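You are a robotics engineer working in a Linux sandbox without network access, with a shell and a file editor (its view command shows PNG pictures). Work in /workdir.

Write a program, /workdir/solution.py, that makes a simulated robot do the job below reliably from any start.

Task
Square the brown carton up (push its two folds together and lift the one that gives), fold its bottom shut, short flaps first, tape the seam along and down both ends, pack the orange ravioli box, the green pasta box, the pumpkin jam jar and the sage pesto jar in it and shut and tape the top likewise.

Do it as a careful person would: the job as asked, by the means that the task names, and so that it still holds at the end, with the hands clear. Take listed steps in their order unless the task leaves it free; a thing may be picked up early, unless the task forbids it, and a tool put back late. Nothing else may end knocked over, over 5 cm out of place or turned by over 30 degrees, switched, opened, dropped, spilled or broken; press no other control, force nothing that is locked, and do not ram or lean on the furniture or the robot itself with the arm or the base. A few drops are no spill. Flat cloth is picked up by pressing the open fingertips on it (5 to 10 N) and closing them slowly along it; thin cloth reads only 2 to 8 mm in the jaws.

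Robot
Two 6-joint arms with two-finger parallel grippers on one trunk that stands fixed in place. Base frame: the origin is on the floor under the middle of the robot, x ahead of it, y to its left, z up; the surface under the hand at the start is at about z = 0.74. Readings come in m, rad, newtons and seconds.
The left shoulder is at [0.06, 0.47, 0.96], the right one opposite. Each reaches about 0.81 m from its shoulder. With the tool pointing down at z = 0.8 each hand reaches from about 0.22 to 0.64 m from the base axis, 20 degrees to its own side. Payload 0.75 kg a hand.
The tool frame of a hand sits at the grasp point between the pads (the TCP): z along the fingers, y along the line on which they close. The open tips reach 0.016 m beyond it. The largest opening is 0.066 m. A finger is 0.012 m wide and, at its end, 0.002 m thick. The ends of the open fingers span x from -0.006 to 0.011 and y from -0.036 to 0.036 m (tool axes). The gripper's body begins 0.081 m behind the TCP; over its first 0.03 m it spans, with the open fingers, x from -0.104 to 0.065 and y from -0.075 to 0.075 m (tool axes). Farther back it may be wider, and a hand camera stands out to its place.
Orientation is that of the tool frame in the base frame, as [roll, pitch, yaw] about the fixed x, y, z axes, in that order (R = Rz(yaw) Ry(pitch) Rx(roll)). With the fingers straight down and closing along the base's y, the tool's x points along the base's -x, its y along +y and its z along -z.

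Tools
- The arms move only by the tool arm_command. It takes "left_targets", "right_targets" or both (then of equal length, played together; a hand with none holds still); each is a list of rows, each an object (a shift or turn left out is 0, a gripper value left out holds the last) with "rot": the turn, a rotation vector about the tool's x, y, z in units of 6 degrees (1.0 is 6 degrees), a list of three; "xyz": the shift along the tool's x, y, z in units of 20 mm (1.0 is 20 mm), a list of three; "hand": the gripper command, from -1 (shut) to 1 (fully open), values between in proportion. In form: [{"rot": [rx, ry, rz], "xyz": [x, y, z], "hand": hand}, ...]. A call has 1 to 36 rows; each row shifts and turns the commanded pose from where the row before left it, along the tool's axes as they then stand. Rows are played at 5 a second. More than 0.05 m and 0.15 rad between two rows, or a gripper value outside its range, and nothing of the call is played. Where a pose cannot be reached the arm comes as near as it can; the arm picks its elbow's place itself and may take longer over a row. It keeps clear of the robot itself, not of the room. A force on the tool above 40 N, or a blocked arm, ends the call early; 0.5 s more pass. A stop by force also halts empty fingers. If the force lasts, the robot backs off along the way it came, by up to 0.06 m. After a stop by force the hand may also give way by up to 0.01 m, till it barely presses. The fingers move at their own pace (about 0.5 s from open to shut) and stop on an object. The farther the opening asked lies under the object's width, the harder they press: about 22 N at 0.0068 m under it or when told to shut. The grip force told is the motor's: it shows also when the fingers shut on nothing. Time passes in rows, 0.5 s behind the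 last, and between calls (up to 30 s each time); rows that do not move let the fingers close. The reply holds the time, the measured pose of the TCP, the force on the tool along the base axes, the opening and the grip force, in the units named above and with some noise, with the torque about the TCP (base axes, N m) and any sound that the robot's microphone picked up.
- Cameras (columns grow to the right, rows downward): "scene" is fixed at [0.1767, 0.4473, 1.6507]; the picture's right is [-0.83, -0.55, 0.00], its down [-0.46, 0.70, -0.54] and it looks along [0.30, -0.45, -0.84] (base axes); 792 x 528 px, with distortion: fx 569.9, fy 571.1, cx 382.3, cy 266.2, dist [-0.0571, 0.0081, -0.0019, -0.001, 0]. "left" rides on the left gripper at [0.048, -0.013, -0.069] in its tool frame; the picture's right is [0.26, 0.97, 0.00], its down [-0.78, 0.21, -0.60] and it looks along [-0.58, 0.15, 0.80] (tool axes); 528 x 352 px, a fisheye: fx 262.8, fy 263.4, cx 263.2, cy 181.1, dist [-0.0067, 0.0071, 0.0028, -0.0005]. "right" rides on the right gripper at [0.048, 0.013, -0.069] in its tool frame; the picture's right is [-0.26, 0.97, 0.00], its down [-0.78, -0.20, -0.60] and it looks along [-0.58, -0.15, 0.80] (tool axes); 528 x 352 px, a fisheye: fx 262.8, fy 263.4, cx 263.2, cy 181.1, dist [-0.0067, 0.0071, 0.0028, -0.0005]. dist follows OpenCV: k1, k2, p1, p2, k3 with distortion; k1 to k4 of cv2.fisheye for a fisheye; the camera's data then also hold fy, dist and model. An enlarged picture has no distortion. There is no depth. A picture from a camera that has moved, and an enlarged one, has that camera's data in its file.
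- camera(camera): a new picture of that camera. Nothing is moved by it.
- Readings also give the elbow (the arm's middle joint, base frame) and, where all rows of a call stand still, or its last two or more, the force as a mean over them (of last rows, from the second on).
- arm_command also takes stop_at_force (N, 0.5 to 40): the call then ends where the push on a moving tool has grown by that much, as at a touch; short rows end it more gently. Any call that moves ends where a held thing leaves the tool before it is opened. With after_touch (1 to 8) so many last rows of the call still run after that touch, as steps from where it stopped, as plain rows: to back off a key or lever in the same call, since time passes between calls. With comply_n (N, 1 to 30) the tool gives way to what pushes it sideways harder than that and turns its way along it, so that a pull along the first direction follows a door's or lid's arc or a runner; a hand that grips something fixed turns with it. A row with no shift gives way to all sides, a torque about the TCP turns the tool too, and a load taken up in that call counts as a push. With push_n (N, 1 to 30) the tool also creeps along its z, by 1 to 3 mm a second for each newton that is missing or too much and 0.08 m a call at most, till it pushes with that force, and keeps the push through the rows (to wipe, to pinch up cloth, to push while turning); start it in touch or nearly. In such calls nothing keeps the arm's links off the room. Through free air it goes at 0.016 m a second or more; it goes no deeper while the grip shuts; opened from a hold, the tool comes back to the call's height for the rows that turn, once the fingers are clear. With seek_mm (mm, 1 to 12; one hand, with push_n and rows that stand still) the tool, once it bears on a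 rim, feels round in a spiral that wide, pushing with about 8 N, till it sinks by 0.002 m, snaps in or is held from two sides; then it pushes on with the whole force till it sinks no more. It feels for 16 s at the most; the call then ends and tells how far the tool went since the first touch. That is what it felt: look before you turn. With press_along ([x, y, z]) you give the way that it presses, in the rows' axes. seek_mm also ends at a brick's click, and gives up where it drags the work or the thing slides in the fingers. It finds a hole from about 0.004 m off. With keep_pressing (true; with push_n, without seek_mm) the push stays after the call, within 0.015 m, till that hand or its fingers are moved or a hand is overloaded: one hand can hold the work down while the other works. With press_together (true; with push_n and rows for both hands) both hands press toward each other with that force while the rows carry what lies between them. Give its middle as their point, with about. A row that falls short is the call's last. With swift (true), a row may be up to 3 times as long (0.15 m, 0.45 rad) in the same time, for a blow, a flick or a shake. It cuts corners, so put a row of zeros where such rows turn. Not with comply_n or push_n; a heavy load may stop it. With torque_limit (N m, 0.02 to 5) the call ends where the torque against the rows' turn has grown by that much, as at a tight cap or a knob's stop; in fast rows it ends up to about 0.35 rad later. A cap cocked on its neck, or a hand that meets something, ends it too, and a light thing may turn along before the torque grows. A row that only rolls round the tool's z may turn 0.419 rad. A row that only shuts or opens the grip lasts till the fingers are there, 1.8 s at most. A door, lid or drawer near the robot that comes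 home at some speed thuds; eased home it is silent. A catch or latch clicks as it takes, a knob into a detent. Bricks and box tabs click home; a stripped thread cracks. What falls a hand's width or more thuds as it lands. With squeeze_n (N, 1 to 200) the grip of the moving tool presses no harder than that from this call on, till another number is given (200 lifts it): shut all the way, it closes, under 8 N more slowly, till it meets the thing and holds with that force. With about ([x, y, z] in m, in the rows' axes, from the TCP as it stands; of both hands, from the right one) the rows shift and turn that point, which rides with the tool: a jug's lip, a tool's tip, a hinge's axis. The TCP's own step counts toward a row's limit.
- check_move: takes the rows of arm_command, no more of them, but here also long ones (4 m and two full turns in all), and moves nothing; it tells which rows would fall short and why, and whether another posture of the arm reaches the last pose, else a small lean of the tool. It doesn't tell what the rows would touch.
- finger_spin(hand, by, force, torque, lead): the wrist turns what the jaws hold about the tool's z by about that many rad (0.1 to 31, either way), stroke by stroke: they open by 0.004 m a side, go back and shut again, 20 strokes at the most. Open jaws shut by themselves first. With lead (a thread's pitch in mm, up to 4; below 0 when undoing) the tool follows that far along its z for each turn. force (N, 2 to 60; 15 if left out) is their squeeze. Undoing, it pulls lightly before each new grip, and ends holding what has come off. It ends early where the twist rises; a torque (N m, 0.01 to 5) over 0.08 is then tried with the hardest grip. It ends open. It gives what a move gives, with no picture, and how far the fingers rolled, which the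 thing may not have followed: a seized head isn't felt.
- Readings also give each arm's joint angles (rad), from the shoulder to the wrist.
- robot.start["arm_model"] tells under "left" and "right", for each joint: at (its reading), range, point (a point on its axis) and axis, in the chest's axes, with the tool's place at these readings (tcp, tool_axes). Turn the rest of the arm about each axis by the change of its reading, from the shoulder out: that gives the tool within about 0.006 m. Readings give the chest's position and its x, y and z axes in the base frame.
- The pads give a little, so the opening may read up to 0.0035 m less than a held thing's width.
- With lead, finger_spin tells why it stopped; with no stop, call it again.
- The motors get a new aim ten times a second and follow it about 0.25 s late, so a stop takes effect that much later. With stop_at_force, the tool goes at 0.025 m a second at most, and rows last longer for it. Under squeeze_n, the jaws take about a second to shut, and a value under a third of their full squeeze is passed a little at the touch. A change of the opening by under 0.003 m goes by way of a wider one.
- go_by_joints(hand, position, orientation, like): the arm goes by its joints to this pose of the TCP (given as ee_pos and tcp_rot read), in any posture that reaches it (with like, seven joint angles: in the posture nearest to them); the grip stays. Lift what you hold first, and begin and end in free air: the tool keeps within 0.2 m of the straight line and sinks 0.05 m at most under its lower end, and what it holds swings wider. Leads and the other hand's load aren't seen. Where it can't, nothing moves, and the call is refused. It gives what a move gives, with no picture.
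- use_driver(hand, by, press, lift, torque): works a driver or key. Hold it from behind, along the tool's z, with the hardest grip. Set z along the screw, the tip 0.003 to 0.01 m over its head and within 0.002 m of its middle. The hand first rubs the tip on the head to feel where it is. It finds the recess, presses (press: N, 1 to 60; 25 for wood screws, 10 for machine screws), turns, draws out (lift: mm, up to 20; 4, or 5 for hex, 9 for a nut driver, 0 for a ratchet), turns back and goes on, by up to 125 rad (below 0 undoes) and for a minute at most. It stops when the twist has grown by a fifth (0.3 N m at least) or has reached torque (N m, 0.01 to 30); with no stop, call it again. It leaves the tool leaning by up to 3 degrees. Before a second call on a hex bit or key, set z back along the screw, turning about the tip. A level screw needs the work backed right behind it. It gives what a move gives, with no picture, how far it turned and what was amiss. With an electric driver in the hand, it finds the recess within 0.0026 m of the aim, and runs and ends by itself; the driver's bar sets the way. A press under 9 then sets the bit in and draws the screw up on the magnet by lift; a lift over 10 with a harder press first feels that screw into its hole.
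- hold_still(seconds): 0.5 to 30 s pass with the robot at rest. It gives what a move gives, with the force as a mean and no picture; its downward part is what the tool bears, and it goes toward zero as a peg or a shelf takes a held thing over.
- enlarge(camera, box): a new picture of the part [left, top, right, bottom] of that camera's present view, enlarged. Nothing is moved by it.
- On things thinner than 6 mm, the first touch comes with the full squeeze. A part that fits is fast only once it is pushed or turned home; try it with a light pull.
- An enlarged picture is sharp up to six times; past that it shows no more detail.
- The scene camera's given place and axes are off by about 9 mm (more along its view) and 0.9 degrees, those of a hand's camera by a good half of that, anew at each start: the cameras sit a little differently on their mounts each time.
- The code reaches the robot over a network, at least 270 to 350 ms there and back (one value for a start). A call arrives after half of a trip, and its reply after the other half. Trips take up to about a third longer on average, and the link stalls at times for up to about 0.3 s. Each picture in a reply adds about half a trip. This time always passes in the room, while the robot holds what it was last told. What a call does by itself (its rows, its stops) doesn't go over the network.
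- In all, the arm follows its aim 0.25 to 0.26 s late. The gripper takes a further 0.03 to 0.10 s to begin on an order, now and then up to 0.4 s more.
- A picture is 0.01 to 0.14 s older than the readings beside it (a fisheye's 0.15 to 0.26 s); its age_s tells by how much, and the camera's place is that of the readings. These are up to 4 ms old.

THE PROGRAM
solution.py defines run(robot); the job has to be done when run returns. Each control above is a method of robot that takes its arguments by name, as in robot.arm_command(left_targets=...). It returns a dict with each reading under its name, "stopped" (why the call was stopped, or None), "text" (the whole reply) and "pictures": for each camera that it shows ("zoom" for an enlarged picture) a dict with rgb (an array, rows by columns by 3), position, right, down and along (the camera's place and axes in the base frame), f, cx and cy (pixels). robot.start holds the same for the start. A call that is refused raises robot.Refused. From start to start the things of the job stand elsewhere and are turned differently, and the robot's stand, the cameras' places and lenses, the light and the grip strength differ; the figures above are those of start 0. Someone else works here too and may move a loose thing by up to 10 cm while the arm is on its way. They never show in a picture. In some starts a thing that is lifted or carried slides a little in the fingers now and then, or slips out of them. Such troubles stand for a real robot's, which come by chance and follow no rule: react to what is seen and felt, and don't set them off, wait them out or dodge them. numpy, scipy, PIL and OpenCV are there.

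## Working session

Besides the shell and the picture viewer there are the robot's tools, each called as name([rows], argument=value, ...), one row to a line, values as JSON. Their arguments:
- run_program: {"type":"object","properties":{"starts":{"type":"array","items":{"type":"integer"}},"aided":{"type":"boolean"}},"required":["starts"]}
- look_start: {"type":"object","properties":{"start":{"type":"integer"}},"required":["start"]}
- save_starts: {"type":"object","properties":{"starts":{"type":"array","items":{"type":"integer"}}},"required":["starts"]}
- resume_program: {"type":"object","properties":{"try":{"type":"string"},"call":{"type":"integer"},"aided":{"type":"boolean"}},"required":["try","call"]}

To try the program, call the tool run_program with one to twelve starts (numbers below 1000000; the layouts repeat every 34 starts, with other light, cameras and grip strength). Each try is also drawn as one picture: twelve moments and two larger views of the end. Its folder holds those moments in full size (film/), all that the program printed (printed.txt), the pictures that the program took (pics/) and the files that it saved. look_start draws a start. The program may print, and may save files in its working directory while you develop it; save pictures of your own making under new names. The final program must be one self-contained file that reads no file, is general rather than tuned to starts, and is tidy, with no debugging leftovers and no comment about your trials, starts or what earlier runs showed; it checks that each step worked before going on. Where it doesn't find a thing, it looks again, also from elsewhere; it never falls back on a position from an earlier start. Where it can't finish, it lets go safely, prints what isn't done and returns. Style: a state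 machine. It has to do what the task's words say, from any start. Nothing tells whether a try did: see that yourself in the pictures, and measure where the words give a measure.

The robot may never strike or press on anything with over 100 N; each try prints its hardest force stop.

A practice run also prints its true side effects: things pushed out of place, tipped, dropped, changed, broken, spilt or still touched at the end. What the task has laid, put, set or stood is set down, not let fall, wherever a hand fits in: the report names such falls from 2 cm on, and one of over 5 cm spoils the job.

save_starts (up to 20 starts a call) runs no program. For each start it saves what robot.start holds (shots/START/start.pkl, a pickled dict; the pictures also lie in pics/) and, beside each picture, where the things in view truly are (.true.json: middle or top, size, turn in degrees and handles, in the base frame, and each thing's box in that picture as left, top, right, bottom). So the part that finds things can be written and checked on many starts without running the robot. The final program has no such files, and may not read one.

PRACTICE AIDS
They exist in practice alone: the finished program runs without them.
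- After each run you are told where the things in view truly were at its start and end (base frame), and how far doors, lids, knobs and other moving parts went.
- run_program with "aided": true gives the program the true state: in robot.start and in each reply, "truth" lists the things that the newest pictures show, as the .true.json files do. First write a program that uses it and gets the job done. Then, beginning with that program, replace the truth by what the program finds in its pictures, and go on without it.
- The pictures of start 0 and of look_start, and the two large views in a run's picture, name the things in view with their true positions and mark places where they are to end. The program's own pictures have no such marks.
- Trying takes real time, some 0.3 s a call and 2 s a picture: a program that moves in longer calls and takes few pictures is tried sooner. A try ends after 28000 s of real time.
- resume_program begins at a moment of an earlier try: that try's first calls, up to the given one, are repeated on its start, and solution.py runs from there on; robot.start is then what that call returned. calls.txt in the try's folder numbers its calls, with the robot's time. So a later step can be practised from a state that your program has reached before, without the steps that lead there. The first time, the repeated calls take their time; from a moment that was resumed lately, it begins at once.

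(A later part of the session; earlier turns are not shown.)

View /workdir/tmp/a.png

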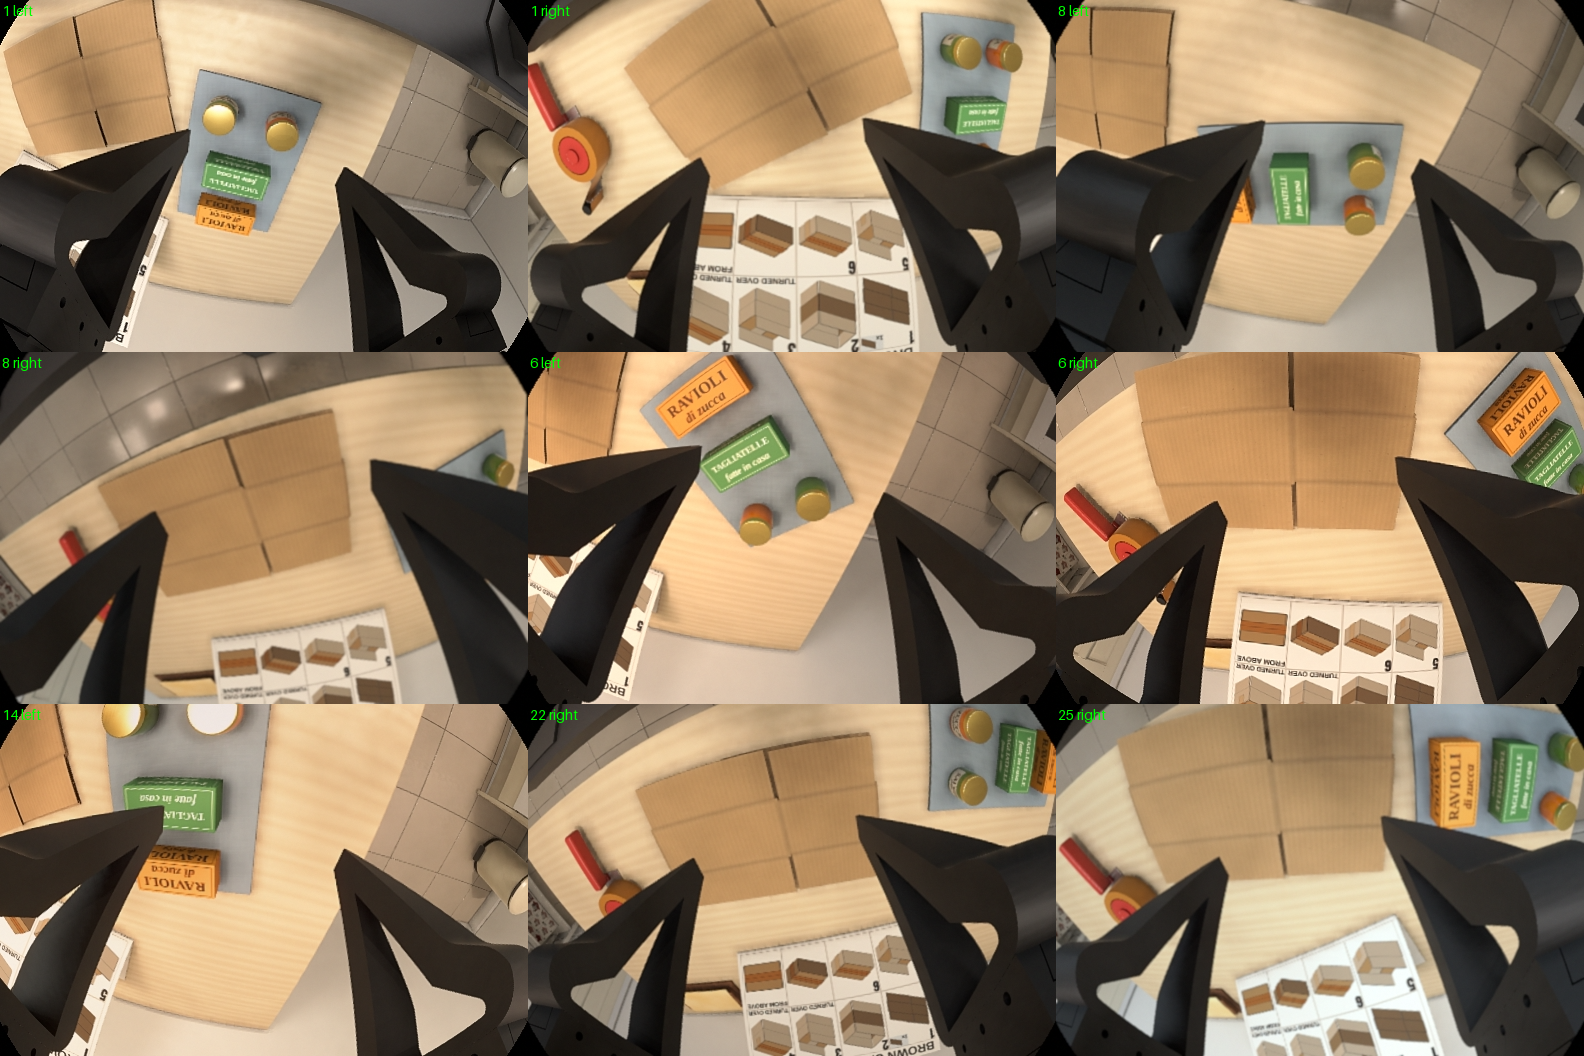

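```bash
cd /workdir && wc -l src/* dev/* && cat src/a_base.py
```

```text
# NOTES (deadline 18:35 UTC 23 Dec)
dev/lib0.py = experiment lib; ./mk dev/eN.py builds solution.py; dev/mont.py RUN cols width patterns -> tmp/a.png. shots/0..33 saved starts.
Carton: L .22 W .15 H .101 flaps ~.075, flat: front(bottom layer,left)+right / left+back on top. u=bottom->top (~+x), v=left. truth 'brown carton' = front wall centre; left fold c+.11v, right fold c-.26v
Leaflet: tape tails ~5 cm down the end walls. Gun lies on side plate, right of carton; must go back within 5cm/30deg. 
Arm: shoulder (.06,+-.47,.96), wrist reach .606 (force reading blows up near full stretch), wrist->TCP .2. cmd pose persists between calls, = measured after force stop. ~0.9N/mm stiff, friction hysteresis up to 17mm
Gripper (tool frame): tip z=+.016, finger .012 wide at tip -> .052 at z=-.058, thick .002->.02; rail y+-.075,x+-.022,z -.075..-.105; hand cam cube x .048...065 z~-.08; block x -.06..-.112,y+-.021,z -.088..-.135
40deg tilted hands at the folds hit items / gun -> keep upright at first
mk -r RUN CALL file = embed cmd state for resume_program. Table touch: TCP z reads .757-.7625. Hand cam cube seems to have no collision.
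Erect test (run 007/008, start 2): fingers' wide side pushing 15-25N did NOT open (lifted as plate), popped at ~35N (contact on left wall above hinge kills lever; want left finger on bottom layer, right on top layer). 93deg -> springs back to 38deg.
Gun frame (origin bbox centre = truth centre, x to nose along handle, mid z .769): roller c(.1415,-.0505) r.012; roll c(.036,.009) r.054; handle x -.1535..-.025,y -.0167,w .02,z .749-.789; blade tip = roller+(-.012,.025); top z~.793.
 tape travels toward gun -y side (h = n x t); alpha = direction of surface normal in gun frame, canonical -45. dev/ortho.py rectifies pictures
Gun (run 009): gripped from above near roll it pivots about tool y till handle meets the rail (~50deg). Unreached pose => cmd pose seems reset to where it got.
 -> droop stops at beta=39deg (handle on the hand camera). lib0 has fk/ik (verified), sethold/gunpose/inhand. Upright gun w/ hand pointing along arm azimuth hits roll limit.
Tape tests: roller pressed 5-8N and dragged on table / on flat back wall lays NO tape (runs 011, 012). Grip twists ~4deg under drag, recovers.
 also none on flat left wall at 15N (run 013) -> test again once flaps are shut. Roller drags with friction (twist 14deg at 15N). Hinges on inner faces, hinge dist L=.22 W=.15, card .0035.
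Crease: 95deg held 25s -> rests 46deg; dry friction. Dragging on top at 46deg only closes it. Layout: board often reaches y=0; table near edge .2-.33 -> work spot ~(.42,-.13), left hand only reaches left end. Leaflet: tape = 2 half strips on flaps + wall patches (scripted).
Rail in lean plane (25deg) lands on jars 11cm away (46N spike). Near items: rail parallel to fold, lean<=25. Long thinking costs real time (check date).
   433 src/a_base.py
   160 src/c_moves.py
   587 src/d_job.py
    82 dev/aid.py
    15 dev/e1.py
     7 dev/e10.py
    34 dev/e11.py
     8 dev/e12.py
    15 dev/e13.py
    24 dev/e14.py
     4 dev/e15.py
    19 dev/e16.py
    13 dev/e17.py
     9 dev/e18.py
     8 dev/e19.py
    15 dev/e2.py
    10 dev/e20.py
    17 dev/e21.py
    15 dev/e3.py
    11 dev/e4.py
    15 dev/e5.py
    10 dev/e6.py
    20 dev/e7.py
    40 dev/e8.py
    22 dev/e9.py
    27 dev/erect.py
    52 dev/fake.py
    21 dev/fake_eyes.py
    53 dev/flap.py
    23 dev/gun.py
    25 dev/gunpose.py
    23 dev/lay.py
   196 dev/lib0.py
    11 dev/log.py
    11 dev/mont.py
    14 dev/ortho.py
    15 dev/pics.py
    31 dev/reachflip.py
    21 dev/reachflip2.py
    13 dev/reachgun.py
    10 dev/reachtape.py
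    17 dev/relay.py
    33 dev/truth_eyes.py
    22 dev/x1.py
    14 dev/x2.py
    44 dev/x3.py
  2269 total
"""Erect a flat carton, tape its bottom, pack four goods into it and tape its top.

The file has four parts: geometry, the arms, the eyes, and the job's state machine.
Lengths are in metres and forces in newtons; joint angles are in radians, all others in degrees.
"""
import cv2
import numpy as np
from scipy.optimize import least_squares
from scipy.spatial.transform import Rotation

# ------------------------------------------------------------------------------------ geometry

X, Y, Z = np.eye(3)
NONE = np.zeros(3)
TABLE = 0.74
BOARD = 0.008                               # the gift board's thickness

LENGTH, WIDTH, HEIGHT, FLAP, CARD = 0.22, 0.15, 0.101, 0.075, 0.0035
LYING = TABLE + WIDTH / 2 + CARD            # height of the carton's middle: on a long wall,
ON_FLAPS = TABLE + FLAP + HEIGHT / 2        # on its open top flaps,
UPRIGHT = TABLE + CARD + HEIGHT / 2         # on its shut bottom


class Trouble(Exception):
    """A step did not work."""


def sin(degrees):
    return np.sin(np.radians(degrees))


def cos(degrees):
    return np.cos(np.radians(degrees))


def norm(vector):
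    return np.linalg.norm(vector, axis=-1)


def unit(vector):
    return np.asarray(vector, float) / norm(vector)


def level(vector):
    return np.array([vector[0], vector[1], 0.0])


def at_height(point, z):
    return np.array([point[0], point[1], z])


def heading(vector):
    return np.degrees(np.arctan2(vector[1], vector[0]))


def wrap(angle, period=360):
    return (angle + period / 2) % period - period / 2


def mix(a, b, s):
    return a + (b - a) * s


def ramp(s, begin, end):
    """0 up to begin, 1 from end on, linear between."""
    return float(np.clip((s - begin) / (end - begin), 0, 1))


def rotation(vector):
    return cv2.Rodrigues(np.asarray(vector, float))[0]


def turn(axis, degrees):
    return rotation(unit(axis) * np.radians(degrees))


def turn_between(a, b):
    """Rotation vector, in the axes a, that takes them to the axes b."""
    return Rotation.from_matrix(a.T @ b).as_rotvec()


def tool_axes(along, camera_side):
    along = unit(along)
    x = unit(camera_side - along * (along @ camera_side))
    return np.column_stack([x, np.cross(along, x), along])


def leaning(side, degrees):
    """Tool axes with the wrist leant from upright toward side, the camera under it."""
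    return tool_axes(-Z * cos(degrees) - side * sin(degrees), side * cos(degrees) - Z * sin(degrees))


class Place:
    """Middle and heading of a thing: u is its level axis at that heading, v the one to its left."""

    def __init__(self, middle, yaw):
        self.middle = np.array(middle, float)
        self.yaw = float(yaw)
        self.axes = turn(Z, yaw)
        self.u, self.v = self.axes[:, 0], self.axes[:, 1]

    def point(self, u=0.0, v=0.0, up=0.0):
        return self.middle + self.axes @ [u, v, up]

    def local(self, point):
        return (point - self.middle) @ self.axes

    def toward(self, other, s):
        return Place(mix(self.middle, other.middle, s), mix(self.yaw, other.yaw, s))

    def near(self, other, distance, degrees):
        return norm(level(self.middle - other.middle)) < distance and abs(self.yaw - other.yaw) < degrees


class Good(Place):
    """A thing to be packed, of a size along its own axes."""

    def __init__(self, name, middle, yaw):
        super().__init__(middle, yaw)
        self.name, self.round = name, "jar" in name
        self.size = np.array([0.05, 0.05, 0.048] if self.round else [0.11, 0.052, 0.04])


# ---------------------------------------------------------------------------------------- arms

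TIP = np.array([0, 0, 0.016])               # the fingertips, in the tool's axes
OPEN = 0.066
WRIST = 0.1997                              # from the wrist to the TCP
FOREARM = 0.3
LONGEST = 0.586                             # from the shoulder to the wrist, short of a straight arm
LEAST_BEND = 0.16
UPPER_ARM = np.array([0.06, 0, 0.3])
LOW = np.array([-3.054, -1.815, 0.035, -3.054, -1.8326, -3.054])
HIGH = np.array([3.054, 1.2217, 3.107, 3.054, 2.199, 3.054])
STIFFNESS = np.array([170, 265, 227, 75, 37, 15.0])                 # N m for each radian of lag
FRICTION = np.array([0.003, 0.015, 0.008, 0.003, 0.005, 0.005])     # lag of a moving joint
FLANGE = turn(Y, -90) @ np.diag([-1.0, 1, -1])
FAST, EASY, SLOW = 0.04, 0.018, 0.007       # paces: the way made in one row


class Aim:
    """Where a hand's working point is to be, how the tool is turned, the force to put out, and the opening."""

    def __init__(self, point, axes, force=NONE, opening=None):
        self.point, self.axes, self.force = np.array(point, float), axes, np.array(force, float)
        self.opening = opening

    def moved(self, shift, force=NONE):
        return Aim(self.point + shift, self.axes, force, self.opening)

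    def opened(self, opening):
        return Aim(self.point, self.axes, self.force, opening)

    def toward(self, other, s):
        axes = self.axes @ rotation(turn_between(self.axes, other.axes) * s)
        return Aim(mix(self.point, other.point, s), axes, mix(self.force, other.force, s), other.opening)


class Arm:
    """One arm: its kinematics, its readings, and what it was last told."""

    def __init__(self, name):
        self.name = name
        self.side = 1 if name == "left" else -1
        self.shoulder = np.array([0.06, 0.47 * self.side, 0.96])
        self.work = TIP                     # the point that aims refer to, in the tool's axes
        self.sag = np.zeros(6)              # lag of the joints that is not friction
        self.drag = np.zeros(6)             # the way each joint last moved, -1 to 1

    def read(self, reply):
        self.tcp = np.array(reply[self.name + "_ee_pos"])
        self.axes = Rotation.from_euler("xyz", reply[self.name + "_tcp_rot"]).as_matrix()
        self.joints = np.delete(reply[self.name + "_joint angles"], 2)
        self.force = np.array(reply[self.name + "_force"])
        self.opening = reply[self.name + "_grip_width"]

    @property
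    def point(self):
        return self.tcp + self.axes @ self.work

    def restart(self):
        """Take the measured pose as the commanded one, as the robot does after a stop."""
        self.sent = (self.tcp, self.axes)
        self.planned = self.joints
        self.aim = Aim(self.point, self.axes)

    def work_at(self, point):
        self.aim = self.aim.moved(self.aim.axes @ (point - self.work), self.aim.force)
        self.work = point

    def chain(self, q):
        """TCP, tool axes, elbow, wrist and the six joint axes at the joint angles q."""
        base = rotation(-self.side * q[0] * Z)
        elbow = self.shoulder + base @ rotation(q[1] * Y) @ UPPER_ARM
        fore = base @ rotation((q[1] + q[2] - np.pi / 2) * Y)
        wrist = elbow + FOREARM * fore[:, 0]
        rolled = fore @ rotation(-self.side * q[3] * X)
        axes = rolled @ rotation(q[4] * Y) @ rotation(-self.side * q[5] * X) @ FLANGE
        hinges = [-self.side * Z, base[:, 1], base[:, 1], -self.side * fore[:, 0], rolled[:, 1],
                  -self.side * axes[:, 2]]
        return wrist + WRIST * axes[:, 2], axes, elbow, wrist, hinges

    def aim_at(self, q):
        tcp, axes = self.chain(q)[:2]
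        return Aim(tcp + axes @ self.work, axes)

    def to_wrist(self, aim):
        return aim.point - aim.axes @ (self.work + WRIST * Z) - self.shoulder

    def stretch(self, aim):
        """Distance of the wrist from the shoulder."""
        return norm(self.to_wrist(aim))

    def forearm(self, aim):
        """The first three joints' angles for an aim, and the forearm's axes."""
        wrist = self.to_wrist(aim)
        upper = norm(UPPER_ARM)
        span = min(norm(wrist), upper + FOREARM - 0.006)
        azimuth = np.arctan2(wrist[1], wrist[0])
        rise = np.arctan2(wrist[2], norm(wrist[:2]))
        up = rise + np.arccos((upper ** 2 + span ** 2 - FOREARM ** 2) / (2 * upper * span))
        shoulder = np.pi / 2 - up - np.arctan2(UPPER_ARM[0], UPPER_ARM[2])
        pitch = np.arctan2(upper * np.sin(up) - span * np.sin(rise), span * np.cos(rise) - upper * np.cos(up))
        return ([-self.side * azimuth, shoulder, pitch - shoulder + np.pi / 2],
                rotation(azimuth * Z) @ rotation(pitch * Y))

    def eased(self, aim):
        """The aim with the hand leant just so far that neither the elbow nor the wrist is straight."""
        for _ in range(40):
            wrist, fore = self.to_wrist(aim), self.forearm(aim)[1]
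            hand = aim.axes[:, 2] @ fore
            if norm(wrist) > LONGEST:
                hinge = np.cross(aim.point - self.shoulder, wrist)
            elif norm(hand[1:]) < LEAST_BEND:
                hinge = np.copysign(1, hand[1]) * fore[:, 2]
            else:
                break
            aim = Aim(aim.point, turn(hinge, 1) @ aim.axes, aim.force, aim.opening)
        return aim

    def postures(self, aim):
        """The joint angles for an aim, with the wrist bent either way."""
        aim = self.eased(aim)
        joints, fore = self.forearm(aim)
        hand = fore.T @ aim.axes @ FLANGE.T
        twist, roll = np.arctan2(hand[1, 0], -hand[2, 0]), np.arctan2(hand[0, 1], hand[0, 2])
        bend = np.arccos(np.clip(hand[0, 0], -1, 1))
        return [np.array([*joints, -self.side * wrap(twist + flip, 2 * np.pi), sign * bend,
                          -self.side * wrap(roll + flip, 2 * np.pi)]) for flip, sign in ((0, 1), (np.pi, -1))]

    def solve(self, aim, near):
        both = [near + wrap(q - near, 2 * np.pi) for q in self.postures(aim)]
        return min(both, key=lambda q: np.abs(q - near).sum())

    def track(self, aims, q):
        """Joint angles along a row of aims, beginning near q."""
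        path = []
        for aim in aims:
            q = self.solve(aim, q)
            path.append(q)

    def room(self, aims, q=None):
        """How far a row of aims keeps the arm from its joints' ends, from straight joints and from its own base."""
        path = self.track(aims, self.postures(aims[0])[0] if q is None else q)
        wrists = np.array([self.to_wrist(aim) for aim in aims])
        return min((path - LOW).min(), (HIGH - path).min(), np.abs(path[:, 4]).min() - 0.2,
                   3 * (norm(wrists[:, :2]).min() - 0.12), 4 * (0.62 - norm(wrists).max()))

    def entry(self, aims):
        """The posture at the first aim from which the others can be followed, the usual one if it will do."""
        usual, flipped = self.postures(aims[0])
        return flipped if min(self.room(aims, flipped), 0.05) > self.room(aims, usual) + 0.1 else usual

    def jacobian(self, q):
        """How the working point shifts and the tool turns with each joint."""
        tcp, axes, elbow, wrist, hinges = self.chain(q)
        levers = tcp + axes @ self.work - np.array([self.shoulder, self.shoulder, elbow, wrist, wrist, wrist])
        return np.hstack([np.cross(hinges, levers), hinges]).T

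    def row(self, q, aim):
        """The next row toward the joint angles q, led by the arm's lag and by the force of the aim."""
        self.drag = np.clip(self.drag + (q - self.planned) / 0.004, -1, 1)
        self.planned, self.aim = q, aim
        led = q + self.sag + FRICTION * self.drag + aim.force @ self.jacobian(q)[:3] / STIFFNESS
        tcp, axes = self.chain(np.clip(led, LOW + 0.01, HIGH - 0.01))[:2]
        shift, spin = self.sent[1].T @ (tcp - self.sent[0]), turn_between(self.sent[1], axes)
        share = 1 / max(1, norm(shift) / 0.049, norm(spin) / 0.148)
        self.sent = (self.sent[0] + self.sent[1] @ shift * share, self.sent[1] @ rotation(spin * share))
        row = {"xyz": (shift * share / 0.02).tolist(), "rot": (np.degrees(spin * share) / 6).tolist()}
        if aim.opening is not None:
            row["hand"] = float(np.clip(2 * aim.opening / OPEN - 1, -1, 1))
        return row

    def adopt_wrist(self):
        """Near a straight wrist the robot may bend it the other way than planned."""
        if abs(self.joints[3] - self.planned[3]) > np.pi / 2:
            self.planned = self.solve(self.aim, self.joints)
            self.sag[3:] = 0

    def learn(self, gain):
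        """Lead the joints further by what the arm fell short of its plan, but not along the force it puts out."""
        goal, weights = self.aim_at(self.planned), np.array([1, 1, 1, 0.2, 0.2, 0.2])
        push = self.aim.force / max(norm(self.aim.force), 1)
        short = goal.point - self.point
        miss = weights * np.concatenate([short - push * (push @ short), self.axes @ turn_between(self.axes, goal.axes)])
        slope = weights[:, None] * self.jacobian(self.planned)
        step = np.linalg.solve(slope.T @ slope + 0.02 ** 2 * np.eye(6), slope.T @ miss)
        self.sag = np.clip(self.sag + gain * step, -0.1, 0.1)


class Rig:
    """Both arms, moved along paths. Where a pair is taken it is (left, right), None for a hand at rest."""

    def __init__(self, robot):
        self.robot = robot
        self.arms = self.left, self.right = Arm("left"), Arm("right")
        self.sounds = ""
        for arm in self.arms:
            arm.read(robot.start)
            arm.restart()

    def call(self, control, **arguments):
        reply = getattr(self.robot, control)(**arguments)
        if "left_ee_pos" in reply:
            for arm in self.arms:
                arm.read(reply)
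        self.sounds += "".join(line for line in reply["text"].splitlines() if line.startswith("heard"))
        return reply

    def wait(self, seconds):
        parts = int(np.ceil(seconds / 30))
        for _ in range(parts):
            self.call("hold_still", seconds=max(0.5, seconds / parts))

    @staticmethod
    def smoothed(paths):
        """The paths with rows added where a joint would turn too fast."""
        joints = {arm: np.array([arm.planned] + [q for q, _ in path]) for arm, path in paths.items()}
        largest = np.max([np.abs(np.diff(q, axis=0)).max(axis=1) for q in joints.values()], axis=0)
        parts = np.maximum(1, np.ceil(largest / 0.17)).astype(int)
        return {arm: [(mix(q[k], q[k + 1], (part + 1) / count), paths[arm][k][1])
                      for k, count in enumerate(parts) for part in range(count)] for arm, q in joints.items()}

    def play(self, paths, learn=0.0, **options):
        """Play rows of (joint angles, aim) for the arms in paths; False if the robot stopped early."""
        paths = self.smoothed(paths)
        for first in range(0, max(map(len, paths.values())), 36):
            targets = {arm.name + "_targets": [arm.row(*step) for step in path[first:first + 36]]
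                       for arm, path in paths.items()}
            reply = self.call("arm_command", **targets, **options)
            if reply["stopped"] or "out of reach" in reply["text"]:
                for arm in paths:
                    arm.restart()
                return False
        for arm in paths:
            arm.adopt_wrist()
            arm.learn(learn)
        return True

    @staticmethod
    def timing(path, pace):
        """The values of s at which to take rows from path(s), a pair of aims for s from 0 to 1."""
        marks = np.linspace(0, 1, 25)
        pairs = [path(s) for s in marks]
        costs = [max(max(norm(b.point - a.point) + norm(b.force - a.force) * 0.0012,
                         norm(turn_between(a.axes, b.axes)) * max(0.2, pace / 0.13))
                     for a, b in zip(*two) if a) for two in zip(pairs, pairs[1:])]
        spent = np.concatenate([[0], np.cumsum(costs) + 1e-9 * marks[1:]])
        return np.interp(np.linspace(0, spent[-1], max(2, int(np.ceil(spent[-1] / pace))) + 1)[1:], spent, marks)

    def follow(self, path, pace=EASY, **options):
        """Move along path(s), a pair of aims for s from 0 to 1."""
        pairs = [path(s) for s in self.timing(path, pace)]
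        return self.play({arm: list(zip(arm.track(aims, arm.planned), aims))
                          for arm, aims in zip(self.arms, zip(*pairs)) if aims[0]}, **options)

    def insist(self, path, parts, pace=EASY, learn=0.7, **options):
        """Follow a path in parts, leading the arms further after each by what a load held them back."""
        return all(self.follow(lambda s: path((part + s) / parts), pace, learn=learn, **options)
                   for part in range(parts))

    def go(self, *pairs, pace=EASY, **options):
        """Move in straight lines through pairs of aims."""
        stops = [[arm.aim if aim else None for arm, aim in zip(self.arms, pairs[0])], *pairs]

        def path(s):
            leg = min(int(s * len(pairs)), len(pairs) - 1)
            return [a and a.toward(b, s * len(pairs) - leg) for a, b in zip(stops[leg], stops[leg + 1])]
        return self.follow(path, pace, **options)

    def reach(self, *pairs, within=0.003, **options):
        """Move through free air, and make up for what is missing at the end."""
        done = self.go(*pairs, learn=1.0, **options)
        for _ in range(2):
            if done and any(aim and norm(arm.point - aim.point) > within for arm, aim in zip(self.arms, pairs[-1])):
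                done = self.go(pairs[-1], learn=0.7)
        return done

    def swing(self, postures, openings=(None, None)):
        """Move through free air by the joints, to a pair of postures."""
        for arm, q in zip(self.arms, postures):
            if q is not None and q[4] * arm.planned[4] < 0:
                self.flip_wrist(arm, q)
        moves = [(arm, arm.planned, q, opening) for arm, q, opening in zip(self.arms, postures, openings)
                 if q is not None]
        marks = self.timing(lambda s: [arm.aim_at(mix(begin, end, s)) for arm, begin, end, _ in moves], FAST)
        return self.play({arm: [(q, arm.aim_at(q).opened(opening)) for q in mix(begin, end, marks[:, None])]
                          for arm, begin, end, opening in moves}, learn=1.0)

    def flip_wrist(self, arm, q):
        tcp, axes = arm.chain(q)[:2]
        self.call("go_by_joints", hand=arm.name, position=tcp.tolist(), like=np.insert(q, 2, 0).tolist(),
                  orientation=Rotation.from_matrix(axes).as_euler("xyz").tolist())
        arm.restart()
        arm.sent = (tcp, axes)

    def only(self, arm, aim):
        return [aim if other is arm else None for other in self.arms]

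    def enter(self, *pairs):
        """Swing to the first of some pairs of aims, in postures from which the others can be followed."""
        return self.swing([arm.entry(aims) if aims[0] else None for arm, aims in zip(self.arms, zip(*pairs))],
                          [aim and aim.opening for aim in pairs[0]])

    def grip(self, arm, opening, rows=4, **options):
        return self.play({arm: [(arm.planned, arm.aim.opened(opening))] * rows}, **options)

    def rise(self, z, arms=None, **options):
        """Lift the hands straight up till their working points are no lower than z."""
        pair = [arm.aim.moved(Z * (z - arm.aim.point[2])) if arm in (arms or self.arms) and arm.aim.point[2] < z - 0.005
                else None for arm in self.arms]
        return not any(pair) or self.go(pair, pace=FAST, learn=1.0, **options)
```

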